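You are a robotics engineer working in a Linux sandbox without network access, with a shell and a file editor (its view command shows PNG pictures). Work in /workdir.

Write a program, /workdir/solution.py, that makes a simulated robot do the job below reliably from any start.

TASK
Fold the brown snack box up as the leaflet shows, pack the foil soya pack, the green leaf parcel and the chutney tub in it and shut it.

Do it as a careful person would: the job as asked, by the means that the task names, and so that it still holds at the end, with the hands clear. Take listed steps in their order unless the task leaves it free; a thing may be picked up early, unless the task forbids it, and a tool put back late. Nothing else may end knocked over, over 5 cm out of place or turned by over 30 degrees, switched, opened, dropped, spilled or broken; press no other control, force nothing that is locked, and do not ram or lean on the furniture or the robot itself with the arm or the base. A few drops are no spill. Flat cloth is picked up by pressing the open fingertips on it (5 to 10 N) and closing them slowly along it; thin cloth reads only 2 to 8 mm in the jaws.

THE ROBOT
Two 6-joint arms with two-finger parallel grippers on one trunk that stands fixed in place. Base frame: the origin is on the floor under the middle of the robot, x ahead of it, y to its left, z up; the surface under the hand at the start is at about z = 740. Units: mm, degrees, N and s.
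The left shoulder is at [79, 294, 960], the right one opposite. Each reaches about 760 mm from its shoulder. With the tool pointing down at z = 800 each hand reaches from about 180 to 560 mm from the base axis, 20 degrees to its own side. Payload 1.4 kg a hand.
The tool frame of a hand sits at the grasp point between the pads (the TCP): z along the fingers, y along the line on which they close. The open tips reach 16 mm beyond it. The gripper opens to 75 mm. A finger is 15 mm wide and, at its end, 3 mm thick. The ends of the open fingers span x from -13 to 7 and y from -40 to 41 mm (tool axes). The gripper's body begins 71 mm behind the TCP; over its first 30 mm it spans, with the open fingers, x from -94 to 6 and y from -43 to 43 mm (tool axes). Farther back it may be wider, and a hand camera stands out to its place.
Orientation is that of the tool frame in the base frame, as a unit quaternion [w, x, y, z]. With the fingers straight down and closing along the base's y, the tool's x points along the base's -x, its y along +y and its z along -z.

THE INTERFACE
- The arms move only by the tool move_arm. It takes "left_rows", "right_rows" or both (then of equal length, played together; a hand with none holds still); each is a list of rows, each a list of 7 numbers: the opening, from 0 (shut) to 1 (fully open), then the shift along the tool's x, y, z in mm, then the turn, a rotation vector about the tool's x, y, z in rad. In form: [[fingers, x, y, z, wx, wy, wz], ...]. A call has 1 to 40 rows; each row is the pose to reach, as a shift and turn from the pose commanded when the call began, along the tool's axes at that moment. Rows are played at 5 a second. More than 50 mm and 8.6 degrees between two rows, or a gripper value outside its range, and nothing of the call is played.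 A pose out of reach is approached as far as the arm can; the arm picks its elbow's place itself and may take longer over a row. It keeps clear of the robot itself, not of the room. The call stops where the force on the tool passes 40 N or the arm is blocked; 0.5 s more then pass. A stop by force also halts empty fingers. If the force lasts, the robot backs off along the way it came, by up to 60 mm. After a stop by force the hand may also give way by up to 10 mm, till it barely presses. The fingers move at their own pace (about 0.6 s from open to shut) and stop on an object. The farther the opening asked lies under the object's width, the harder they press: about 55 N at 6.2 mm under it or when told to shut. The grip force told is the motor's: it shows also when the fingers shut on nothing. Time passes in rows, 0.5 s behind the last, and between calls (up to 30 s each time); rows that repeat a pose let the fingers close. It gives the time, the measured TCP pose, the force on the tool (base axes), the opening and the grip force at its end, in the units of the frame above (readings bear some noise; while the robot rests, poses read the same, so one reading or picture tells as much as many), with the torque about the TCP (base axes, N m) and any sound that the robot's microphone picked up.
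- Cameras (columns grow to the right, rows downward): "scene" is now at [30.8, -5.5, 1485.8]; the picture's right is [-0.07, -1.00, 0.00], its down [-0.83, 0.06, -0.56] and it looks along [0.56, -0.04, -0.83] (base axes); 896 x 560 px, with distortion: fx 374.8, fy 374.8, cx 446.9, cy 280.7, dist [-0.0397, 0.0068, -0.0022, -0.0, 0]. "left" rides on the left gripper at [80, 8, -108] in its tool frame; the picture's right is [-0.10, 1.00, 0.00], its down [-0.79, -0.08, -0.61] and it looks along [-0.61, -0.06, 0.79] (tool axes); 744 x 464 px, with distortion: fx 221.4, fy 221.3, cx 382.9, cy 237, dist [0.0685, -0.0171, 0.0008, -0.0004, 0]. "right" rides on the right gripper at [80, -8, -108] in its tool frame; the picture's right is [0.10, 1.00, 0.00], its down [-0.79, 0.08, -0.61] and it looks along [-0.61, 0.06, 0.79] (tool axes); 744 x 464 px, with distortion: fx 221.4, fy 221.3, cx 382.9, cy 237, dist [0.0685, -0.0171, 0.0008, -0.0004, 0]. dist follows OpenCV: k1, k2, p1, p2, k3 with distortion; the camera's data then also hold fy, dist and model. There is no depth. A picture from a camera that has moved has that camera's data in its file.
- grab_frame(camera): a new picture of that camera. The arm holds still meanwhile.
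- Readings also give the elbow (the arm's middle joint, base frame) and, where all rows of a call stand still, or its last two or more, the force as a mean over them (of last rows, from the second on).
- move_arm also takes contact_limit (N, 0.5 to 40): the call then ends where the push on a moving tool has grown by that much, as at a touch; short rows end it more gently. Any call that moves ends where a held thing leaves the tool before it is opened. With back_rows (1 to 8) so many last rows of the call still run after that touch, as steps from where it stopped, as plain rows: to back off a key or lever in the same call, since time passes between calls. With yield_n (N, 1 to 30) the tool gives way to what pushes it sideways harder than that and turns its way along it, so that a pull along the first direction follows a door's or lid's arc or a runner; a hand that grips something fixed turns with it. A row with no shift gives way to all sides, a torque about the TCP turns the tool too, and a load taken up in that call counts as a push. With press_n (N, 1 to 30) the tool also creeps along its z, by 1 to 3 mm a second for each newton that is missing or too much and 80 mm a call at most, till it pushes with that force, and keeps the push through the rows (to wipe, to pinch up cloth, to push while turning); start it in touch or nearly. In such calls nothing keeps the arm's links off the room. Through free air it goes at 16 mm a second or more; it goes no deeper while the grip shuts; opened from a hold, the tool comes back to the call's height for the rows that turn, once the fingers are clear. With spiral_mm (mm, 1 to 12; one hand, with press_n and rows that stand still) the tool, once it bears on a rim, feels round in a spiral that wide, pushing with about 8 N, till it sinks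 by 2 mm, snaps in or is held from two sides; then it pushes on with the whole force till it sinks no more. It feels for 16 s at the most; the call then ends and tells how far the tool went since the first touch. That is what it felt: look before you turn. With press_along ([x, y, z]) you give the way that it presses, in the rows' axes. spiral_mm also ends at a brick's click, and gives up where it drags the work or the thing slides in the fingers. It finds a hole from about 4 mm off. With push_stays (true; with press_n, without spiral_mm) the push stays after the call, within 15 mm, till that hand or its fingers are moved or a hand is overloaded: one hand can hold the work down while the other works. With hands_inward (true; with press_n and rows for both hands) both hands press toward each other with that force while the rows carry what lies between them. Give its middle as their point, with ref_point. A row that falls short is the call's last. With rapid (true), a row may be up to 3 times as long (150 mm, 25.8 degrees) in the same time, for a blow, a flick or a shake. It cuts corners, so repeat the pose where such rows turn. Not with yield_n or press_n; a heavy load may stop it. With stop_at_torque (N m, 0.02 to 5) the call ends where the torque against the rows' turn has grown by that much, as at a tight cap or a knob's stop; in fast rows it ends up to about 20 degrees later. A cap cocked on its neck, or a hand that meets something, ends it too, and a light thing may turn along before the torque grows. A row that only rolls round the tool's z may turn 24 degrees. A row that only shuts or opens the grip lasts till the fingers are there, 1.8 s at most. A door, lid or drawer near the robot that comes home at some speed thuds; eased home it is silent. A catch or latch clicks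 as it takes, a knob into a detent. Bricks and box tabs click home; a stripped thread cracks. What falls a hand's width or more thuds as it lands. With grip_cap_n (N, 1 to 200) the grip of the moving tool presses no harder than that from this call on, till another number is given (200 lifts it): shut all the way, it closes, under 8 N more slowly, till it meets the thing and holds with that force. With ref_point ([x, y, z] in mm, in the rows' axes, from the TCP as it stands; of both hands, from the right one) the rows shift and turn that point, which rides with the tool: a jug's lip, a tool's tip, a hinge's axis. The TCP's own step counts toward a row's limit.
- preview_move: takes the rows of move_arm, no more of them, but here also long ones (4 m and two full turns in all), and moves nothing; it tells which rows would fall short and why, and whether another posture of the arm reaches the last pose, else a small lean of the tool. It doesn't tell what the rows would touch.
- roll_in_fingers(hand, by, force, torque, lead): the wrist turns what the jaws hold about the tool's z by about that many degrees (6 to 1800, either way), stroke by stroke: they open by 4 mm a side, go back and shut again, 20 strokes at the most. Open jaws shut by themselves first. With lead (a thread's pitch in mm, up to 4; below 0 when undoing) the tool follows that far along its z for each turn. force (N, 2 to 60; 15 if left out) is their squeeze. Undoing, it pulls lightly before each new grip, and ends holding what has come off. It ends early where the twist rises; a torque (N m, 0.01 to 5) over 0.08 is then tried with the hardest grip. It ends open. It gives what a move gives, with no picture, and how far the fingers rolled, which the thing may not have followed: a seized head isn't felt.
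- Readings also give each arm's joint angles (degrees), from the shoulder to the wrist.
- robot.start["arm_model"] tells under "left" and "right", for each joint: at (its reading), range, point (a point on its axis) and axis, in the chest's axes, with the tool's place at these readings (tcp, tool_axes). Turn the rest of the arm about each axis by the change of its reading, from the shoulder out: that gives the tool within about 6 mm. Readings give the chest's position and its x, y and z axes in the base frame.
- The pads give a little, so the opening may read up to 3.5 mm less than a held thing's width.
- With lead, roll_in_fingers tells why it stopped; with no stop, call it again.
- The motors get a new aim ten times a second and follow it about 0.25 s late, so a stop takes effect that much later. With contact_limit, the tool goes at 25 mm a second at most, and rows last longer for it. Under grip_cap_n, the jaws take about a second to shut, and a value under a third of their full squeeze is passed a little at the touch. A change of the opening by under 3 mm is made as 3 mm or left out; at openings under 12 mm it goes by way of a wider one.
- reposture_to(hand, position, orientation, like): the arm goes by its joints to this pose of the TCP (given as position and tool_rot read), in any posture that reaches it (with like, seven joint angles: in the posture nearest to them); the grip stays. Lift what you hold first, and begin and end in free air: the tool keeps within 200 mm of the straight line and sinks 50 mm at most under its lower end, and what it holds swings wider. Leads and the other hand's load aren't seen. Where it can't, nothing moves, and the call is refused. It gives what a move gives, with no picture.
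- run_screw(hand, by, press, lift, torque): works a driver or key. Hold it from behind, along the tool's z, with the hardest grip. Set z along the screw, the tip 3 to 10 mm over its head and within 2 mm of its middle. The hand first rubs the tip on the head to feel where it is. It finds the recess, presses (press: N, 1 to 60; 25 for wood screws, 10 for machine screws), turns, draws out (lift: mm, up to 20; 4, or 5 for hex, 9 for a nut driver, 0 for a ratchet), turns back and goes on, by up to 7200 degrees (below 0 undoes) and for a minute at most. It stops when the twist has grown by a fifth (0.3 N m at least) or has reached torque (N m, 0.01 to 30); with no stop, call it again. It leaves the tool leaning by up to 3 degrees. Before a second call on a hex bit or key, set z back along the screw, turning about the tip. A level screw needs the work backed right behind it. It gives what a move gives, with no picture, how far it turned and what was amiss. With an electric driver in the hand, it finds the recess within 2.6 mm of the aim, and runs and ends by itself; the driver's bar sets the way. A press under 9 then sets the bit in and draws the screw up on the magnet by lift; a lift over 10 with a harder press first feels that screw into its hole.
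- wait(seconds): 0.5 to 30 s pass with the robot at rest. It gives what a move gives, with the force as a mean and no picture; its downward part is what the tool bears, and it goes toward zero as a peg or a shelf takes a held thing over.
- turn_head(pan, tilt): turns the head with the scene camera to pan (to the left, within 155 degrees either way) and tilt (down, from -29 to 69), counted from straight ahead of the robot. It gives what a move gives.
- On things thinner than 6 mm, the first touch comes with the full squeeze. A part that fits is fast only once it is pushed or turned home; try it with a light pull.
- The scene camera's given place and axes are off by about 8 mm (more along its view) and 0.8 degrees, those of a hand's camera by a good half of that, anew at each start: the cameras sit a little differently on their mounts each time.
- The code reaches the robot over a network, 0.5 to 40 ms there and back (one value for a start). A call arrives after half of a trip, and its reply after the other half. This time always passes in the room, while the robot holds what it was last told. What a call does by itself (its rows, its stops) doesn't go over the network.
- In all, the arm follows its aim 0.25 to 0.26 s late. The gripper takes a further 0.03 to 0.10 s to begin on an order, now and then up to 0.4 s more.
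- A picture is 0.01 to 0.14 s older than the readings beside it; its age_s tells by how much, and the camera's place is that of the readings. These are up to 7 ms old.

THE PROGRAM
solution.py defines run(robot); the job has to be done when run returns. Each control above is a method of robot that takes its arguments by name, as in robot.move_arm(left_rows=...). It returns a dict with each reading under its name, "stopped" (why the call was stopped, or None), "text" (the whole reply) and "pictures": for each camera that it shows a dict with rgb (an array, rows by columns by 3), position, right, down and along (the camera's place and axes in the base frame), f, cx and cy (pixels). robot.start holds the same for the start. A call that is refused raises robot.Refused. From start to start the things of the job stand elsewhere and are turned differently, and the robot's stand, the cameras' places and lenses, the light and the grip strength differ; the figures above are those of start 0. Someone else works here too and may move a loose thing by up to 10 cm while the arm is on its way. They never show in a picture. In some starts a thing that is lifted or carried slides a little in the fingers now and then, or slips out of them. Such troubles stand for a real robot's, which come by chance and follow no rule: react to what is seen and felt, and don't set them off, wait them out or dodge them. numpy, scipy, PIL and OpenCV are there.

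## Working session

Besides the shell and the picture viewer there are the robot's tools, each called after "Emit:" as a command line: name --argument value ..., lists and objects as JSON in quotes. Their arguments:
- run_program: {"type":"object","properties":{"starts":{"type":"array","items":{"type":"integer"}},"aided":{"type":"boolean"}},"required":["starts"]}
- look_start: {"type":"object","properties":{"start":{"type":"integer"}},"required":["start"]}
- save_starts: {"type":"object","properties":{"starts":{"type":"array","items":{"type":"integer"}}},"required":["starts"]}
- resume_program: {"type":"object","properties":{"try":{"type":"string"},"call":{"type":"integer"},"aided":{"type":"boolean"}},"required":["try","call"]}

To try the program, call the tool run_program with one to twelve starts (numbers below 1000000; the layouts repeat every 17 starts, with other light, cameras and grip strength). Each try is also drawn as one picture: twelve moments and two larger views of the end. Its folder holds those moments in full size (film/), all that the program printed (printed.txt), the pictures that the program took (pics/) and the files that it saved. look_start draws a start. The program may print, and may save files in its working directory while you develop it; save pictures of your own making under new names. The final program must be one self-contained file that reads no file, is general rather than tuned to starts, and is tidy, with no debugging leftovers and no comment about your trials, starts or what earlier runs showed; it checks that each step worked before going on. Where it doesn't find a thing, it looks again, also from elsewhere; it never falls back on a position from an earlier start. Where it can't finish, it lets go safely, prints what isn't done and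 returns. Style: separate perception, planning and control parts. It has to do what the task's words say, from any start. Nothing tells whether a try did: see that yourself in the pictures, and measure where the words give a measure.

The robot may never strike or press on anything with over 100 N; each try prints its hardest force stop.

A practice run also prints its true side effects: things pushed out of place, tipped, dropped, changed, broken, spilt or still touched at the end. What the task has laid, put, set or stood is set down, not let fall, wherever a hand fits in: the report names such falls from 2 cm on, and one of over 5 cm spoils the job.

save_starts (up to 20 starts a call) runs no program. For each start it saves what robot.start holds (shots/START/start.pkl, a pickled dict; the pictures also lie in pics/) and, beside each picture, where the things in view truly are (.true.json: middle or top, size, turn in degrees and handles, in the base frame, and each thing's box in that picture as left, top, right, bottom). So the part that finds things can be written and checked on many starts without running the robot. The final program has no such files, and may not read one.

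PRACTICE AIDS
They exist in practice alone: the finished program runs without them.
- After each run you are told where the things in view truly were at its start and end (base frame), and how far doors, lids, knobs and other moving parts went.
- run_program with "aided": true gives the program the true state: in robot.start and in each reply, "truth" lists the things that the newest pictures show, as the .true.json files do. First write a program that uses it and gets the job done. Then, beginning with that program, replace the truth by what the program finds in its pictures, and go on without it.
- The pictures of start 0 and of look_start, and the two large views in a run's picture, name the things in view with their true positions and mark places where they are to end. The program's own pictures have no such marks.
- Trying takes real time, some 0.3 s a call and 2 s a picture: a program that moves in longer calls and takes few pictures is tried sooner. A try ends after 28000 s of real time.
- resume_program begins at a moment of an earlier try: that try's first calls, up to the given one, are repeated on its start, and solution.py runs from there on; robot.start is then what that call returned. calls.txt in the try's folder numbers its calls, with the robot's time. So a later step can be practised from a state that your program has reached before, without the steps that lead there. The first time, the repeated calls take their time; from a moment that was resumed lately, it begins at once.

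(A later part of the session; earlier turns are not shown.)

Emit:
run_program --starts '[51,52,53,54,55,56,57,58,59,60,62,66]' --aided true

```text
start 51: the program ran to its end; ended at 1470 s after 797 calls; force stops 0; side effects: none; picture: runs/090_start51/film.png
truly, at the start (base frame, mm): brown snack box middle [456.0, -72.0, 741.0], turned -165.0 degrees; foil soya pack middle [407.0, 190.0, 750.0], turned 29.0 degrees; brown snack box inside top [456.0, -74.0, 743.0], turned -165.0 degrees; green leaf parcel middle [540.0, 312.0, 750.0], turned 55.0 degrees; chutney tub middle [661.0, 146.0, 750.0], turned -19.0 degrees; brown snack box inner wall middle [409.0, 99.0, 741.0], turned to -0.0 degrees (shut 90.0, open 0.0); brown snack box right front ear middle [316.0, 11.0, 741.0], turned to -0.0 degrees (shut 90.0, open 0.0); brown snack box right side middle [346.0, -102.0, 741.0], turned to 0.0 degrees (shut 90.0, open 0.0); brown snack box wall top middle [417.0, 71.0, 741.0], turned to -0.0 degrees (shut 90.0, open 0.0); brown snack box front wall middle [425.0, 42.0, 741.0], turned to -0.0 degrees (shut 90.0, open 0.0); brown snack box right back ear middle [378.0, -215.0, 741.0], turned to 0.0 degrees (shut 90.0, open 0.0); brown snack box left front ear middle [534.0, 71.0, 741.0], turned to -0.0 degrees (shut 90.0, open 0.0); brown snack box back wall middle [487.0, -186.0, 741.0], turned to -0.0 degrees (shut 90.0, open 0.0); brown snack box left side middle [565.0, -43.0, 741.0], turned to 0.0 degrees (shut 90.0, open 0.0); brown snack box right lid wing middle [418.0, -326.0, 741.0], turned to 0.0 degrees (shut 90.0, open 0.0); brown snack box left back ear middle [596.0, -156.0, 741.0], turned to 0.0 degrees (shut 90.0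, open 0.0)
truly, at the end (base frame, mm): brown snack box back wall middle [399.0, -114.0, 768.0], turned to 87.7 degrees (shut 90.0, open 0.0); brown snack box wall top middle [398.0, 67.0, 795.0], turned to 81.9 degrees (shut 90.0, open 0.0); brown snack box front wall middle [398.0, 70.0, 768.0], turned to 89.5 degrees (shut 90.0, open 0.0); brown snack box inner wall middle [398.0, 63.0, 769.0], turned to 97.3 degrees (shut 90.0, open 0.0); brown snack box lid flap middle [398.0, 59.0, 770.0], turned to 86.6 degrees (shut 90.0, open 0.0)
truly, parts that move: brown snack box inner wall turns from 90 (shut) to 0 (open) degrees: -0 at the start, -0 to 109.2 on the way, 97.3 at the end; brown snack box right front ear turns from 90 (shut) to 0 (open) degrees: -0 at the start, -16.3 to 161.8 on the way, 89.6 at the end; brown snack box right side turns from 90 (shut) to 0 (open) degrees: 0 at the start, 0 to 143.7 on the way, 89.4 at the end; brown snack box wall top turns from 90 (shut) to 0 (open) degrees: -0 at the start, -0.1 to 96.6 on the way, 81.9 at the end; brown snack box front wall turns from 90 (shut) to 0 (open) degrees: -0 at the start, -1 to 90.3 on the way, 89.5 at the end; brown snack box right back ear turns from 90 (shut) to 0 (open) degrees: 0 at the start, -16.4 to 162.3 on the way, 89.8 at the end; brown snack box left front ear turns from 90 (shut) to 0 (open) degrees: -0 at the start, -68.5 to 158.1 on the way, 89.6 at the end; brown snack box back wall turns from 90 (shut) to 0 (open) degrees: -0 at the start, -2.1 to 90.5 on the way, 87.7 at the end

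start 52: the program ran to its end; ended at 1358 s after 717 calls; force stops 0; side effects: none; picture: runs/090_start52/film.png
truly, at the start (base frame, mm): brown snack box middle [335.0, -58.0, 741.0], turned 178.0 degrees; foil soya pack middle [301.0, 226.0, 750.0], turned 67.0 degrees; brown snack box inside top [334.0, -59.0, 743.0], turned 178.0 degrees; green leaf parcel middle [465.0, 278.0, 750.0], turned -94.0 degrees; chutney tub middle [539.0, 15.0, 750.0], turned -43.0 degrees; brown snack box right side middle [221.0, -53.0, 741.0], turned to 0.0 degrees (shut 90.0, open 0.0); brown snack box right back ear middle [217.0, -170.0, 741.0], turned to 0.0 degrees (shut 90.0, open 0.0); brown snack box right front ear middle [227.0, 65.0, 741.0], turned to -0.0 degrees (shut 90.0, open 0.0); brown snack box back wall middle [330.0, -176.0, 741.0], turned to -0.0 degrees (shut 90.0, open 0.0); brown snack box front wall middle [339.0, 61.0, 741.0], turned to -0.0 degrees (shut 90.0, open 0.0); brown snack box wall top middle [341.0, 90.0, 741.0], turned to -0.0 degrees (shut 90.0, open 0.0); brown snack box left side middle [448.0, -62.0, 741.0], turned to 0.0 degrees (shut 90.0, open 0.0); brown snack box inner wall middle [342.0, 120.0, 741.0], turned to -0.0 degrees (shut 90.0, open 0.0); brown snack box left back ear middle [443.0, -180.0, 741.0], turned to 0.0 degrees (shut 90.0, open 0.0); brown snack box left front ear middle [452.0, 55.0, 741.0], turned to -0.0 degrees (shut 90.0, open 0.0); brown snack box right lid wing middle [222.0, -288.0, 741.0], turned to 0.0 degrees (shut 90.0, open 0.0)
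truly, at the end (base frame, mm): brown snack box back wall middle [395.0, -112.0, 768.0], turned to 87.8 degrees (shut 90.0, open 0.0); brown snack box wall top middle [373.0, 68.0, 795.0], turned to 78.7 degrees (shut 90.0, open 0.0); brown snack box front wall middle [373.0, 71.0, 768.0], turned to 89.6 degrees (shut 90.0, open 0.0); brown snack box inner wall middle [374.0, 64.0, 770.0], turned to 100.4 degrees (shut 90.0, open 0.0); brown snack box lid flap middle [374.0, 60.0, 766.0], turned to 85.4 degrees (shut 90.0, open 0.0)
truly, parts that move: brown snack box right side turns from 90 (shut) to 0 (open) degrees: 0 at the start, 0 to 157.6 on the way, 89.7 at the end; brown snack box right back ear turns from 90 (shut) to 0 (open) degrees: 0 at the start, -63.4 to 161.5 on the way, 89.7 at the end; brown snack box right front ear turns from 90 (shut) to 0 (open) degrees: -0 at the start, -63 to 161.5 on the way, 89.6 at the end; brown snack box back wall turns from 90 (shut) to 0 (open) degrees: -0 at the start, -1.6 to 90.5 on the way, 87.8 at the end; brown snack box front wall turns from 90 (shut) to 0 (open) degrees: -0 at the start, -1.2 to 90.4 on the way, 89.6 at the end; brown snack box wall top turns from 90 (shut) to 0 (open) degrees: -0 at the start, -0.2 to 89.6 on the way, 78.7 at the end; brown snack box left side turns from 90 (shut) to 0 (open) degrees: 0 at the start, 0 to 158.4 on the way, 89.7 at the end; brown snack box inner wall turns from 90 (shut) to 0 (open) degrees: -0 at the start, -0 to 109.4 on the way, 100.4 at the end

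start 53: the program ran to its end; ended at 1415 s after 777 calls; force stops 1, the hardest at 40 N; side effects: none; picture: runs/090_start53/film.png
truly, at the start (base frame, mm): brown snack box middle [430.0, -152.0, 741.0], turned -173.0 degrees; foil soya pack middle [368.0, 249.0, 750.0], turned -119.0 degrees; brown snack box inside top [430.0, -154.0, 743.0], turned -173.0 degrees; green leaf parcel middle [537.0, 201.0, 750.0], turned -10.0 degrees; chutney tub middle [346.0, 126.0, 750.0], turned 49.0 degrees; brown snack box right side middle [317.0, -165.0, 741.0], turned to 0.0 degrees (shut 90.0, open 0.0); brown snack box right front ear middle [303.0, -49.0, 741.0], turned to -0.0 degrees (shut 90.0, open 0.0); brown snack box front wall middle [415.0, -34.0, 741.0], turned to -0.0 degrees (shut 90.0, open 0.0); brown snack box wall top middle [412.0, -5.0, 741.0], turned to -0.0 degrees (shut 90.0, open 0.0); brown snack box right back ear middle [332.0, -282.0, 741.0], turned to 0.0 degrees (shut 90.0, open 0.0); brown snack box inner wall middle [408.0, 24.0, 741.0], turned to -0.0 degrees (shut 90.0, open 0.0); brown snack box back wall middle [444.0, -269.0, 741.0], turned to -0.0 degrees (shut 90.0, open 0.0); brown snack box left side middle [542.0, -138.0, 741.0], turned to 0.0 degrees (shut 90.0, open 0.0); brown snack box left front ear middle [528.0, -21.0, 741.0], turned to -0.0 degrees (shut 90.0, open 0.0); brown snack box left back ear middle [556.0, -255.0, 741.0], turned to 0.0 degrees (shut 90.0, open 0.0); brown snack box right lid wing middle [356.0, -397.0, 741.0], turned to 0.0 degrees (shut 90.0, open 0.0)
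truly, at the end (base frame, mm): brown snack box back wall middle [396.0, -100.0, 768.0], turned to 87.8 degrees (shut 90.0, open 0.0); cup rack middle [365.0, 785.0, 748.0], turned -90.0 degrees; brown snack box wall top middle [388.0, 81.0, 795.0], turned to 81.3 degrees (shut 90.0, open 0.0); brown snack box front wall middle [388.0, 84.0, 768.0], turned to 89.5 degrees (shut 90.0, open 0.0); brown snack box inner wall middle [388.0, 77.0, 769.0], turned to 97.8 degrees (shut 90.0, open 0.0)
truly, parts that move: brown snack box right side turns from 90 (shut) to 0 (open) degrees: 0 at the start, 0 to 156.6 on the way, 89.7 at the end; brown snack box right front ear turns from 90 (shut) to 0 (open) degrees: -0 at the start, -59.9 to 162.2 on the way, 89.9 at the end; brown snack box front wall turns from 90 (shut) to 0 (open) degrees: -0 at the start, -3.7 to 90.4 on the way, 89.5 at the end; brown snack box wall top turns from 90 (shut) to 0 (open) degrees: -0 at the start, -0.1 to 97.1 on the way, 81.3 at the end; brown snack box right back ear turns from 90 (shut) to 0 (open) degrees: 0 at the start, -60.3 to 162.7 on the way, 89.9 at the end; brown snack box inner wall turns from 90 (shut) to 0 (open) degrees: -0 at the start, -0 to 105.8 on the way, 97.8 at the end; brown snack box back wall turns from 90 (shut) to 0 (open) degrees: -0 at the start, -1.9 to 90.5 on the way, 87.8 at the end; brown snack box left side turns from 90 (shut) to 0 (open) degrees: 0 at the start, 0 to 159.5 on the way, 90.3 at the end

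start 54: the program ran to its end; ended at 1547 s after 870 calls; force stops 0; side effects: none; picture: runs/090_start54/film.png
truly, at the start (base frame, mm): brown snack box middle [509.0, -126.0, 741.0], turned 172.0 degrees; foil soya pack middle [446.0, 175.0, 750.0], turned 6.0 degrees; brown snack box inside top [509.0, -128.0, 743.0], turned 172.0 degrees; green leaf parcel middle [575.0, 243.0, 750.0], turned 90.0 degrees; chutney tub middle [635.0, 39.0, 750.0], turned -131.0 degrees; brown snack box right side middle [397.0, -111.0, 741.0], turned to 0.0 degrees (shut 90.0, open 0.0); brown snack box right front ear middle [413.0, 6.0, 741.0], turned to -0.0 degrees (shut 90.0, open 0.0); brown snack box right back ear middle [382.0, -227.0, 741.0], turned to 0.0 degrees (shut 90.0, open 0.0); brown snack box front wall middle [525.0, -9.0, 741.0], turned to -0.0 degrees (shut 90.0, open 0.0); brown snack box inner wall middle [533.0, 50.0, 741.0], turned to -0.0 degrees (shut 90.0, open 0.0); brown snack box wall top middle [529.0, 21.0, 741.0], turned to -0.0 degrees (shut 90.0, open 0.0); brown snack box back wall middle [493.0, -243.0, 741.0], turned to -0.0 degrees (shut 90.0, open 0.0); brown snack box right lid wing middle [376.0, -345.0, 741.0], turned to 0.0 degrees (shut 90.0, open 0.0)
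truly, at the end (base frame, mm): brown snack box middle [408.0, -30.0, 741.0], turned -148.0 degrees; foil soya pack middle [375.0, -61.0, 753.0], turned -69.0 degrees; brown snack box inside top [409.0, -32.0, 743.0], turned -148.0 degrees; green leaf parcel middle [444.0, 31.0, 753.0], turned 122.0 degrees; chutney tub middle [413.0, -17.0, 753.0], turned 4.0 degrees; brown snack box right lid wing middle [456.0, -259.0, 811.0], turned to 91.1 degrees (shut 90.0, open 0.0); brown snack box lid flap middle [572.0, -289.0, 841.0], turned to 62.2 degrees (shut 90.0, open 0.0); brown snack box lid middle [527.0, -218.0, 790.0], turned to -1.6 degrees (shut 90.0, open 0.0); brown snack box right back ear middle [407.0, -136.0, 769.0], turned to 89.4 degrees (shut 90.0, open 0.0); brown snack box wall top middle [341.0, 75.0, 786.0], turned to 45.1 degrees (shut 90.0, open 0.0); brown snack box inner wall middle [355.0, 54.0, 798.0], turned to 64.3 degrees (shut 90.0, open 0.0); brown snack box left front ear middle [409.0, 77.0, 769.0], turned to 86.3 degrees (shut 90.0, open 0.0); brown snack box front wall middle [350.0, 61.0, 762.0], turned to 51.4 degrees (shut 90.0, open 0.0); brown snack box right side middle [334.0, -77.0, 768.0], turned to 88.9 degrees (shut 90.0, open 0.0); brown snack box back wall middle [470.0, -129.0, 751.0], turned to 21.5 degrees (shut 90.0, open 0.0); cup rack middle [415.0, 785.0, 748.0], turned -90.0 degrees
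truly, parts that move: brown snack box right side turns from 90 (shut) to 0 (open) degrees: 0 at the start, 0 to 158.2 on the way, 88.9 at the end; brown snack box right front ear turns from 90 (shut) to 0 (open) degrees: -0 at the start, -64.8 to 162.8 on the way, 88.7 at the end; brown snack box right back ear turns from 90 (shut) to 0 (open) degrees: 0 at the start, -65.2 to 160.7 on the way, 89.4 at the end; brown snack box front wall turns from 90 (shut) to 0 (open) degrees: -0 at the start, -2.9 to 90.4 on the way, 51.4 at the end; brown snack box inner wall turns from 90 (shut) to 0 (open) degrees: -0 at the start, -0 to 110.3 on the way, 64.3 at the end; brown snack box wall top turns from 90 (shut) to 0 (open) degrees: -0 at the start, -0.2 to 82 on the way, 45.1 at the end; brown snack box back wall turns from 90 (shut) to 0 (open) degrees: -0 at the start, -2.2 to 84.8 on the way, 21.5 at the end; brown snack box right lid wing turns from 90 (shut) to 0 (open) degrees: 0 at the start, 0 to 152.4 on the way, 91.1 at the end

start 55: the program ran to its end; ended at 1413 s after 744 calls; force stops 0; side effects: none; picture: runs/090_start55/film.png
truly, at the start (base frame, mm): brown snack box middle [296.0, -70.0, 741.0], turned -179.0 degrees; foil soya pack middle [253.0, 212.0, 750.0], turned 150.0 degrees; brown snack box inside top [296.0, -72.0, 743.0], turned -179.0 degrees; green leaf parcel middle [410.0, 191.0, 750.0], turned -70.0 degrees; chutney tub middle [598.0, 119.0, 750.0], turned -119.0 degrees; brown snack box left side middle [409.0, -69.0, 741.0], turned to 0.0 degrees (shut 90.0, open 0.0); brown snack box front wall middle [294.0, 48.0, 741.0], turned to -0.0 degrees (shut 90.0, open 0.0); brown snack box back wall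 middle [297.0, -189.0, 741.0], turned to -0.0 degrees (shut 90.0, open 0.0); brown snack box right side middle [182.0, -72.0, 741.0], turned to 0.0 degrees (shut 90.0, open 0.0); brown snack box left front ear middle [407.0, 49.0, 741.0], turned to -0.0 degrees (shut 90.0, open 0.0); brown snack box left back ear middle [410.0, -186.0, 741.0], turned to 0.0 degrees (shut 90.0, open 0.0); brown snack box wall top middle [294.0, 78.0, 741.0], turned to -0.0 degrees (shut 90.0, open 0.0); brown snack box inner wall middle [293.0, 107.0, 741.0], turned to -0.0 degrees (shut 90.0, open 0.0); brown snack box right front ear middle [181.0, 46.0, 741.0], turned to -0.0 degrees (shut 90.0, open 0.0); brown snack box right back ear middle [184.0, -189.0, 741.0], turned to 0.0 degrees (shut 90.0, open 0.0); brown snack box lid middle [299.0, -302.0, 741.0], turned to 0.0 degrees (shut 90.0, open 0.0)
truly, at the end (base frame, mm): brown snack box back wall middle [369.0, -105.0, 768.0], turned to 87.8 degrees (shut 90.0, open 0.0); brown snack box wall top middle [336.0, 73.0, 795.0], turned to 76.0 degrees (shut 90.0, open 0.0); brown snack box front wall middle [335.0, 76.0, 768.0], turned to 89.7 degrees (shut 90.0, open 0.0); brown snack box inner wall middle [336.0, 69.0, 770.0], turned to 103.0 degrees (shut 90.0, open 0.0); leaflet middle [608.0, -195.0, 873.0], turned -77.0 degrees; brown snack box lid flap middle [337.0, 65.0, 766.0], turned to 85.4 degrees (shut 90.0, open 0.0); brown snack box right lid wing middle [272.0, -33.0, 770.0], turned to 90.3 degrees (shut 90.0, open 0.0); cup rack middle [265.0, 835.0, 748.0], turned -90.0 degrees
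truly, parts that move: brown snack box left side turns from 90 (shut) to 0 (open) degrees: 0 at the start, 0 to 152.2 on the way, 89.6 at the end; brown snack box front wall turns from 90 (shut) to 0 (open) degrees: -0 at the start, -0.4 to 90.4 on the way, 89.7 at the end; brown snack box back wall turns from 90 (shut) to 0 (open) degrees: -0 at the start, -1.6 to 90.5 on the way, 87.8 at the end; brown snack box right side turns from 90 (shut) to 0 (open) degrees: 0 at the start, 0 to 146.8 on the way, 89.7 at the end; brown snack box left front ear turns from 90 (shut) to 0 (open) degrees: -0 at the start, -44.8 to 157.1 on the way, 89.6 at the end; brown snack box left back ear turns from 90 (shut) to 0 (open) degrees: 0 at the start, -45.2 to 157.4 on the way, 89.5 at the end; brown snack box wall top turns from 90 (shut) to 0 (open) degrees: -0 at the start, -0.2 to 85.9 on the way, 76 at the end; brown snack box inner wall turns from 90 (shut) to 0 (open) degrees: -0 at the start, -0 to 111.3 on the way, 103 at the end

start 56: the program ran to its end; ended at 1426 s after 829 calls; force stops 0; side effects: none; picture: runs/090_start56/film.png
truly, at the start (base frame, mm): brown snack box middle [366.0, -126.0, 741.0], turned 160.0 degrees; foil soya pack middle [597.0, 176.0, 750.0], turned 158.0 degrees; brown snack box inside top [365.0, -128.0, 743.0], turned 160.0 degrees; green leaf parcel middle [505.0, 284.0, 750.0], turned -13.0 degrees; chutney tub middle [414.0, 157.0, 750.0], turned 177.0 degrees; brown snack box right side middle [259.0, -88.0, 741.0], turned to 0.0 degrees (shut 90.0, open 0.0); brown snack box front wall middle [406.0, -15.0, 741.0], turned to -0.0 degrees (shut 90.0, open 0.0); brown snack box right front ear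 middle [299.0, 23.0, 741.0], turned to -0.0 degrees (shut 90.0, open 0.0); brown snack box back wall middle [326.0, -237.0, 741.0], turned to -0.0 degrees (shut 90.0, open 0.0); brown snack box right back ear middle [220.0, -199.0, 741.0], turned to 0.0 degrees (shut 90.0, open 0.0); brown snack box wall top middle [416.0, 14.0, 741.0], turned to -0.0 degrees (shut 90.0, open 0.0); brown snack box left side middle [472.0, -164.0, 741.0], turned to -0.0 degrees (shut 90.0, open 0.0); brown snack box inner wall middle [426.0, 41.0, 741.0], turned to -0.0 degrees (shut 90.0, open 0.0); brown snack box left front ear middle [512.0, -53.0, 741.0], turned to -0.0 degrees (shut 90.0, open 0.0); brown snack box left back ear middle [433.0, -275.0, 741.0], turned to 0.0 degrees (shut 90.0, open 0.0); brown snack box lid middle [288.0, -344.0, 741.0], turned to 0.0 degrees (shut 90.0, open 0.0)
truly, at the end (base frame, mm): brown snack box back wall middle [395.0, -119.0, 768.0], turned to 87.8 degrees (shut 90.0, open 0.0); brown snack box wall top middle [391.0, 62.0, 795.0], turned to 78.1 degrees (shut 90.0, open 0.0); brown snack box front wall middle [391.0, 65.0, 768.0], turned to 89.6 degrees (shut 90.0, open 0.0); brown snack box inner wall middle [391.0, 58.0, 770.0], turned to 101.0 degrees (shut 90.0, open 0.0)
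truly, parts that move: brown snack box right side turns from 90 (shut) to 0 (open) degrees: 0 at the start, 0 to 160.1 on the way, 89.7 at the end; brown snack box front wall turns from 90 (shut) to 0 (open) degrees: -0 at the start, -1.9 to 90.4 on the way, 89.6 at the end; brown snack box right front ear turns from 90 (shut) to 0 (open) degrees: -0 at the start, -74.7 to 162.1 on the way, 89.9 at the end; brown snack box back wall turns from 90 (shut) to 0 (open) degrees: -0 at the start, -1.9 to 90.5 on the way, 87.8 at the end; brown snack box right back ear turns from 90 (shut) to 0 (open) degrees: 0 at the start, -74.7 to 162.3 on the way, 90 at the end; brown snack box wall top turns from 90 (shut) to 0 (open) degrees: -0 at the start, -0.1 to 91.1 on the way, 78.1 at the end; brown snack box left side turns from 90 (shut) to 0 (open) degrees: -0 at the start, -0 to 159.7 on the way, 89.7 at the end; brown snack box inner wall turns from 90 (shut) to 0 (open) degrees: -0 at the start, -0 to 107.2 on the way, 101 at the end

start 57: the program ran to its end; ended at 1333 s after 716 calls; force stops 0; side effects: none; picture: runs/090_start57/film.png
truly, at the start (base frame, mm): brown snack box middle [414.0, -35.0, 741.0], turned 146.0 degrees; foil soya pack middle [343.0, 250.0, 750.0], turned 120.0 degrees; brown snack box inside top [413.0, -37.0, 743.0], turned 146.0 degrees; green leaf parcel middle [519.0, 263.0, 750.0], turned 127.0 degrees; chutney tub middle [639.0, 199.0, 750.0], turned -158.0 degrees; brown snack box right back ear middle [254.0, -69.0, 741.0], turned to 0.0 degrees (shut 90.0, open 0.0); brown snack box right side middle [321.0, 29.0, 741.0], turned to 0.0 degrees (shut 90.0, open 0.0); brown snack box back wall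 middle [347.0, -133.0, 741.0], turned to -0.0 degrees (shut 90.0, open 0.0); brown snack box right front ear middle [387.0, 126.0, 741.0], turned to -0.0 degrees (shut 90.0, open 0.0); brown snack box right lid wing middle [197.0, -171.0, 741.0], turned to 0.0 degrees (shut 90.0, open 0.0); brown snack box lid middle [284.0, -226.0, 741.0], turned to -0.0 degrees (shut 90.0, open 0.0); brown snack box front wall middle [481.0, 62.0, 741.0], turned to -0.0 degrees (shut 90.0, open 0.0); brown snack box inner wall middle [514.0, 111.0, 741.0], turned to -0.0 degrees (shut 90.0, open 0.0); brown snack box left back ear middle [441.0, -196.0, 741.0], turned to 0.0 degrees (shut 90.0, open 0.0); brown snack box wall top middle [498.0, 87.0, 741.0], turned to -0.0 degrees (shut 90.0, open 0.0); brown snack box left side middle [507.0, -99.0, 741.0], turned to -0.0 degrees (shut 90.0, open 0.0)
truly, at the end (base frame, mm): brown snack box back wall middle [402.0, -112.0, 768.0], turned to 87.8 degrees (shut 90.0, open 0.0); brown snack box wall top middle [385.0, 68.0, 795.0], turned to 81.6 degrees (shut 90.0, open 0.0); brown snack box front wall middle [385.0, 71.0, 768.0], turned to 89.5 degrees (shut 90.0, open 0.0); brown snack box inner wall middle [385.0, 64.0, 769.0], turned to 97.6 degrees (shut 90.0, open 0.0); brown snack box lid flap middle [386.0, 60.0, 766.0], turned to 85.4 degrees (shut 90.0, open 0.0)
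truly, parts that move: brown snack box right back ear turns from 90 (shut) to 0 (open) degrees: 0 at the start, -67.7 to 162.3 on the way, 89.7 at the end; brown snack box right side turns from 90 (shut) to 0 (open) degrees: 0 at the start, 0 to 159 on the way, 89.7 at the end; brown snack box back wall turns from 90 (shut) to 0 (open) degrees: -0 at the start, -2 to 90.5 on the way, 87.8 at the end; brown snack box right front ear turns from 90 (shut) to 0 (open) degrees: -0 at the start, -67.4 to 162.1 on the way, 89.6 at the end; brown snack box right lid wing turns from 90 (shut) to 0 (open) degrees: 0 at the start, 0 to 152.1 on the way, 90.3 at the end; brown snack box lid turns from 90 (shut) to 0 (open) degrees: -0 at the start, -4.7 to 94.4 on the way, 94.4 at the end; brown snack box front wall turns from 90 (shut) to 0 (open) degrees: -0 at the start, -0.3 to 90.4 on the way, 89.5 at the end; brown snack box inner wall turns from 90 (shut) to 0 (open) degrees: -0 at the start, -0 to 106.5 on the way, 97.6 at the end

start 58: the program ran to its end; ended at 1429 s after 785 calls; force stops 0; side effects: none; picture: runs/090_start58/film.png
truly, at the start (base frame, mm): brown snack box middle [342.0, -2.0, 741.0], turned -165.0 degrees; foil soya pack middle [311.0, 342.0, 750.0], turned -113.0 degrees; brown snack box inside top [343.0, -4.0, 743.0], turned -165.0 degrees; green leaf parcel middle [491.0, 335.0, 750.0], turned 63.0 degrees; chutney tub middle [460.0, 206.0, 750.0], turned -74.0 degrees; brown snack box right side middle [233.0, -32.0, 741.0], turned to 0.0 degrees (shut 90.0, open 0.0); brown snack box right back ear middle [264.0, -145.0, 741.0], turned to 0.0 degrees (shut 90.0, open 0.0); brown snack box right front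 ear middle [203.0, 82.0, 741.0], turned to -0.0 degrees (shut 90.0, open 0.0); brown snack box back wall middle [373.0, -116.0, 741.0], turned to -0.0 degrees (shut 90.0, open 0.0); brown snack box front wall middle [311.0, 112.0, 741.0], turned to -0.0 degrees (shut 90.0, open 0.0); brown snack box inner wall middle [296.0, 169.0, 741.0], turned to -0.0 degrees (shut 90.0, open 0.0); brown snack box wall top middle [304.0, 141.0, 741.0], turned to -0.0 degrees (shut 90.0, open 0.0); brown snack box left front ear middle [421.0, 141.0, 741.0], turned to -0.0 degrees (shut 90.0, open 0.0); brown snack box left side middle [452.0, 27.0, 741.0], turned to 0.0 degrees (shut 90.0, open 0.0); brown snack box left back ear middle [482.0, -86.0, 741.0], turned to 0.0 degrees (shut 90.0, open 0.0); brown snack box right lid wing middle [305.0, -256.0, 741.0], turned to 0.0 degrees (shut 90.0, open 0.0)
truly, at the end (base frame, mm): brown snack box back wall middle [388.0, -103.0, 768.0], turned to 87.7 degrees (shut 90.0, open 0.0); brown snack box wall top middle [382.0, 78.0, 795.0], turned to 78.9 degrees (shut 90.0, open 0.0); brown snack box front wall middle [382.0, 81.0, 768.0], turned to 89.6 degrees (shut 90.0, open 0.0); brown snack box inner wall middle [382.0, 74.0, 770.0], turned to 100.2 degrees (shut 90.0, open 0.0); brown snack box lid flap middle [382.0, 70.0, 770.0], turned to 86.8 degrees (shut 90.0, open 0.0)
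truly, parts that move: brown snack box right side turns from 90 (shut) to 0 (open) degrees: 0 at the start, 0 to 160 on the way, 89.4 at the end; brown snack box right back ear turns from 90 (shut) to 0 (open) degrees: 0 at the start, -75.3 to 161.4 on the way, 89.7 at the end; brown snack box right front ear turns from 90 (shut) to 0 (open) degrees: -0 at the start, -75.4 to 162.9 on the way, 89.6 at the end; brown snack box back wall turns from 90 (shut) to 0 (open) degrees: -0 at the start, -1.7 to 90.5 on the way, 87.7 at the end; brown snack box front wall turns from 90 (shut) to 0 (open) degrees: -0 at the start, -1.1 to 90.3 on the way, 89.6 at the end; brown snack box inner wall turns from 90 (shut) to 0 (open) degrees: -0 at the start, -0 to 105.2 on the way, 100.2 at the end; brown snack box wall top turns from 90 (shut) to 0 (open) degrees: -0 at the start, -0.2 to 90 on the way, 78.9 at the end; brown snack box left front ear turns from 90 (shut) to 0 (open) degrees: -0 at the start, -41.9 to 158.6 on the way, 89.6 at the end

start 59: the program ran to its end; ended at 1422 s after 780 calls; force stops 0; side effects: none; picture: runs/090_start59/film.png
truly, at the start (base frame, mm): brown snack box middle [531.0, -222.0, 741.0], turned 171.0 degrees; foil soya pack middle [488.0, 217.0, 750.0], turned 140.0 degrees; brown snack box inside top [531.0, -224.0, 743.0], turned 171.0 degrees; green leaf parcel middle [473.0, 99.0, 750.0], turned 20.0 degrees; chutney tub middle [680.0, 16.0, 750.0], turned -6.0 degrees; brown snack box right side middle [419.0, -205.0, 741.0], turned to 0.0 degrees (shut 90.0, open 0.0); brown snack box right back ear middle [401.0, -321.0, 741.0], turned to 0.0 degrees (shut 90.0, open 0.0); brown snack box right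 front ear middle [438.0, -89.0, 741.0], turned to -0.0 degrees (shut 90.0, open 0.0); brown snack box back wall middle [513.0, -339.0, 741.0], turned to -0.0 degrees (shut 90.0, open 0.0); brown snack box front wall middle [549.0, -106.0, 741.0], turned to -0.0 degrees (shut 90.0, open 0.0); brown snack box right lid wing middle [393.0, -438.0, 741.0], turned to 0.0 degrees (shut 90.0, open 0.0); brown snack box wall top middle [554.0, -76.0, 741.0], turned to -0.0 degrees (shut 90.0, open 0.0); brown snack box inner wall middle [559.0, -47.0, 741.0], turned to -0.0 degrees (shut 90.0, open 0.0); brown snack box lid middle [495.0, -451.0, 741.0], turned to 0.0 degrees (shut 90.0, open 0.0); brown snack box left side middle [643.0, -240.0, 741.0], turned to 0.0 degrees (shut 90.0, open 0.0); brown snack box left back ear middle [624.0, -356.0, 741.0], turned to 0.0 degrees (shut 90.0, open 0.0)
truly, at the end (base frame, mm): brown snack box wall top middle [390.0, 87.0, 795.0], turned to 81.1 degrees (shut 90.0, open 0.0); brown snack box back wall middle [401.0, -94.0, 768.0], turned to 87.8 degrees (shut 90.0, open 0.0); brown snack box front wall middle [390.0, 90.0, 768.0], turned to 89.5 degrees (shut 90.0, open 0.0); brown snack box inner wall middle [390.0, 83.0, 769.0], turned to 98.0 degrees (shut 90.0, open 0.0); cup rack middle [415.0, 785.0, 748.0], turned -90.0 degrees
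truly, parts that move: brown snack box right side turns from 90 (shut) to 0 (open) degrees: 0 at the start, 0 to 154.8 on the way, 89.7 at the end; brown snack box right back ear turns from 90 (shut) to 0 (open) degrees: 0 at the start, -54.4 to 162.5 on the way, 89.8 at the end; brown snack box right front ear turns from 90 (shut) to 0 (open) degrees: -0 at the start, -54 to 162.3 on the way, 89.6 at the end; brown snack box back wall turns from 90 (shut) to 0 (open) degrees: -0 at the start, -2.2 to 90.5 on the way, 87.8 at the end; brown snack box front wall turns from 90 (shut) to 0 (open) degrees: -0 at the start, -0.7 to 90.5 on the way, 89.5 at the end; brown snack box right lid wing turns from 90 (shut) to 0 (open) degrees: 0 at the start, 0 to 152 on the way, 90.4 at the end; brown snack box wall top turns from 90 (shut) to 0 (open) degrees: -0 at the start, -0.2 to 96.7 on the way, 81.1 at the end; brown snack box inner wall turns from 90 (shut) to 0 (open) degrees: -0 at the start, -0 to 106.3 on the way, 98 at the end

start 60: the program ran to its end; ended at 1476 s after 789 calls; force stops 1, the hardest at 40 N; side effects: none; picture: runs/090_start60/film.png
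truly, at the start (base frame, mm): brown snack box middle [361.0, -145.0, 741.0], turned -174.0 degrees; foil soya pack middle [330.0, 156.0, 750.0], turned -90.0 degrees; brown snack box inside top [362.0, -146.0, 743.0], turned -174.0 degrees; green leaf parcel middle [475.0, 150.0, 750.0], turned -145.0 degrees; chutney tub middle [551.0, 35.0, 750.0], turned 130.0 degrees; brown snack box right side middle [249.0, -157.0, 741.0], turned to 0.0 degrees (shut 90.0, open 0.0); brown snack box right front ear middle [236.0, -40.0, 741.0], turned to -0.0 degrees (shut 90.0, open 0.0); brown snack box right back ear middle [262.0, -274.0, 741.0], turned to 0.0 degrees (shut 90.0, open 0.0); brown snack box front wall middle [348.0, -27.0, 741.0], turned to -0.0 degrees (shut 90.0, open 0.0); brown snack box back wall middle [375.0, -262.0, 741.0], turned to -0.0 degrees (shut 90.0, open 0.0); brown snack box wall top middle [345.0, 3.0, 741.0], turned to -0.0 degrees (shut 90.0, open 0.0); brown snack box inner wall middle [342.0, 32.0, 741.0], turned to -0.0 degrees (shut 90.0, open 0.0); brown snack box left side middle [474.0, -132.0, 741.0], turned to 0.0 degrees (shut 90.0, open 0.0); brown snack box left front ear middle [461.0, -15.0, 741.0], turned to -0.0 degrees (shut 90.0, open 0.0); brown snack box left back ear middle [487.0, -249.0, 741.0], turned to 0.0 degrees (shut 90.0, open 0.0); brown snack box right lid wing middle [285.0, -389.0, 741.0], turned to 0.0 degrees (shut 90.0, open 0.0)
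truly, at the end (base frame, mm): brown snack box back wall middle [389.0, -110.0, 768.0], turned to 87.7 degrees (shut 90.0, open 0.0); cup rack middle [315.0, 785.0, 748.0], turned -90.0 degrees; brown snack box wall top middle [384.0, 71.0, 795.0], turned to 80.1 degrees (shut 90.0, open 0.0); brown snack box front wall middle [384.0, 74.0, 768.0], turned to 89.5 degrees (shut 90.0, open 0.0); brown snack box inner wall middle [384.0, 67.0, 770.0], turned to 99.1 degrees (shut 90.0, open 0.0)
truly, parts that move: brown snack box right side turns from 90 (shut) to 0 (open) degrees: 0 at the start, -0.1 to 160.3 on the way, 89.4 at the end; brown snack box right front ear turns from 90 (shut) to 0 (open) degrees: -0 at the start, -76.3 to 162.6 on the way, 89.6 at the end; brown snack box right back ear turns from 90 (shut) to 0 (open) degrees: 0 at the start, -76.3 to 162.1 on the way, 89.7 at the end; brown snack box front wall turns from 90 (shut) to 0 (open) degrees: -0 at the start, -1.6 to 90.4 on the way, 89.5 at the end; brown snack box back wall turns from 90 (shut) to 0 (open) degrees: -0 at the start, -1.4 to 90.5 on the way, 87.7 at the end; brown snack box wall top turns from 90 (shut) to 0 (open) degrees: -0 at the start, -0.2 to 96 on the way, 80.1 at the end; brown snack box inner wall turns from 90 (shut) to 0 (open) degrees: -0 at the start, -0 to 107.8 on the way, 99.1 at the end; brown snack box left side turns from 90 (shut) to 0 (open) degrees: 0 at the start, 0 to 154.9 on the way, 89.5 at the end

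start 62: the program ran to its end; ended at 1517 s after 837 calls; force stops 0; side effects: none; picture: runs/090_start62/film.png
truly, at the start (base frame, mm): brown snack box middle [463.0, -282.0, 741.0], turned -161.0 degrees; foil soya pack middle [497.0, 146.0, 750.0], turned -157.0 degrees; brown snack box inside top [464.0, -284.0, 743.0], turned -161.0 degrees; green leaf parcel middle [654.0, -138.0, 750.0], turned 119.0 degrees; chutney tub middle [614.0, 34.0, 750.0], turned -17.0 degrees; brown snack box right front ear middle [318.0, -209.0, 741.0], turned to -0.0 degrees (shut 90.0, open 0.0); brown snack box inner wall middle [404.0, -115.0, 741.0], turned to -0.0 degrees (shut 90.0, open 0.0); brown snack box wall top middle [414.0, -142.0, 741.0], turned to -0.0 degrees (shut 90.0, open 0.0); brown snack box front wall middle [424.0, -171.0, 741.0], turned to -0.0 degrees (shut 90.0, open 0.0); brown snack box right side middle [356.0, -320.0, 741.0], turned to 0.0 degrees (shut 90.0, open 0.0); brown snack box left front ear middle [531.0, -134.0, 741.0], turned to -0.0 degrees (shut 90.0, open 0.0); brown snack box right back ear middle [396.0, -431.0, 741.0], turned to 0.0 degrees (shut 90.0, open 0.0); brown snack box left side middle [570.0, -245.0, 741.0], turned to 0.0 degrees (shut 90.0, open 0.0); brown snack box back wall middle [502.0, -394.0, 741.0], turned to -0.0 degrees (shut 90.0, open 0.0)
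truly, at the end (base frame, mm): brown snack box back wall middle [399.0, -121.0, 768.0], turned to 87.7 degrees (shut 90.0, open 0.0); cup rack middle [415.0, 735.0, 748.0], turned -90.0 degrees; brown snack box wall top middle [393.0, 61.0, 795.0], turned to 80.6 degrees (shut 90.0, open 0.0); brown snack box front wall middle [393.0, 64.0, 768.0], turned to 89.5 degrees (shut 90.0, open 0.0); brown snack box inner wall middle [393.0, 57.0, 769.0], turned to 98.5 degrees (shut 90.0, open 0.0); brown snack box lid flap middle [393.0, 52.0, 770.0], turned to 86.8 degrees (shut 90.0, open 0.0)
truly, parts that move: brown snack box right front ear turns from 90 (shut) to 0 (open) degrees: -0 at the start, -48.1 to 162.6 on the way, 89.6 at the end; brown snack box inner wall turns from 90 (shut) to 0 (open) degrees: -0 at the start, -0.3 to 109.3 on the way, 98.5 at the end; brown snack box wall top turns from 90 (shut) to 0 (open) degrees: -0 at the start, -0.5 to 96.7 on the way, 80.6 at the end; brown snack box front wall turns from 90 (shut) to 0 (open) degrees: -0 at the start, -1.1 to 90.4 on the way, 89.5 at the end; brown snack box right side turns from 90 (shut) to 0 (open) degrees: 0 at the start, 0 to 153.2 on the way, 89.4 at the end; brown snack box left front ear turns from 90 (shut) to 0 (open) degrees: -0 at the start, -71.8 to 156.7 on the way, 89.6 at the end; brown snack box right back ear turns from 90 (shut) to 0 (open) degrees: 0 at the start, -48.5 to 162.6 on the way, 89.6 at the end; brown snack box left side turns from 90 (shut) to 0 (open) degrees: 0 at the start, 0 to 160.4 on the way, 89.4 at the end

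start 66: the program ran to its end; ended at 1567 s after 896 calls; force stops 0; side effects: none; picture: runs/090_start66/film.png
truly, at the start (base frame, mm): brown snack box middle [455.0, -123.0, 741.0], turned -146.0 degrees; foil soya pack middle [505.0, 159.0, 750.0], turned -148.0 degrees; brown snack box inside top [456.0, -124.0, 743.0], turned -146.0 degrees; green leaf parcel middle [645.0, 75.0, 750.0], turned -101.0 degrees; chutney tub middle [329.0, 118.0, 750.0], turned 82.0 degrees; brown snack box right front ear middle [296.0, -88.0, 741.0], turned to -0.0 degrees (shut 90.0, open 0.0); brown snack box inner wall middle [357.0, 25.0, 741.0], turned to -0.0 degrees (shut 90.0, open 0.0); brown snack box wall top middle [373.0, 0.0, 741.0], turned to -0.0 degrees (shut 90.0, open 0.0); brown snack box front wall middle [390.0, -24.0, 741.0], turned to -0.0 degrees (shut 90.0, open 0.0); brown snack box right side middle [361.0, -186.0, 741.0], turned to 0.0 degrees (shut 90.0, open 0.0); brown snack box left front ear middle [484.0, 38.0, 741.0], turned to -0.0 degrees (shut 90.0, open 0.0); brown snack box right back ear middle [427.0, -283.0, 741.0], turned to 0.0 degrees (shut 90.0, open 0.0); brown snack box left side middle [549.0, -60.0, 741.0], turned to 0.0 degrees (shut 90.0, open 0.0); brown snack box back wall middle [521.0, -221.0, 741.0], turned to -0.0 degrees (shut 90.0, open 0.0); brown snack box left back ear middle [615.0, -158.0, 741.0], turned to 0.0 degrees (shut 90.0, open 0.0)
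truly, at the end (base frame, mm): brown snack box back wall middle [387.0, -114.0, 768.0], turned to 87.7 degrees (shut 90.0, open 0.0); brown snack box wall top middle [376.0, 67.0, 795.0], turned to 81.4 degrees (shut 90.0, open 0.0); brown snack box front wall middle [376.0, 70.0, 768.0], turned to 89.5 degrees (shut 90.0, open 0.0); brown snack box inner wall middle [376.0, 63.0, 769.0], turned to 97.8 degrees (shut 90.0, open 0.0); brown snack box lid flap middle [377.0, 59.0, 771.0], turned to 87.0 degrees (shut 90.0, open 0.0)
truly, parts that move: brown snack box right front ear turns from 90 (shut) to 0 (open) degrees: -0 at the start, -72 to 162.6 on the way, 89.6 at the end; brown snack box inner wall turns from 90 (shut) to 0 (open) degrees: -0 at the start, -0 to 111.5 on the way, 97.8 at the end; brown snack box wall top turns from 90 (shut) to 0 (open) degrees: -0 at the start, -0.1 to 96.4 on the way, 81.4 at the end; brown snack box front wall turns from 90 (shut) to 0 (open) degrees: -0 at the start, -2.1 to 90.5 on the way, 89.5 at the end; brown snack box right side turns from 90 (shut) to 0 (open) degrees: 0 at the start, 0 to 160.5 on the way, 89.3 at the end; brown snack box left front ear turns from 90 (shut) to 0 (open) degrees: -0 at the start, -62.5 to 148.3 on the way, 89.6 at the end; brown snack box right back ear turns from 90 (shut) to 0 (open) degrees: 0 at the start, -72.4 to 162.7 on the way, 89.6 at the end; brown snack box left side turns from 90 (shut) to 0 (open) degrees: 0 at the start, 0 to 157.5 on the way, 89.6 at the end
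```

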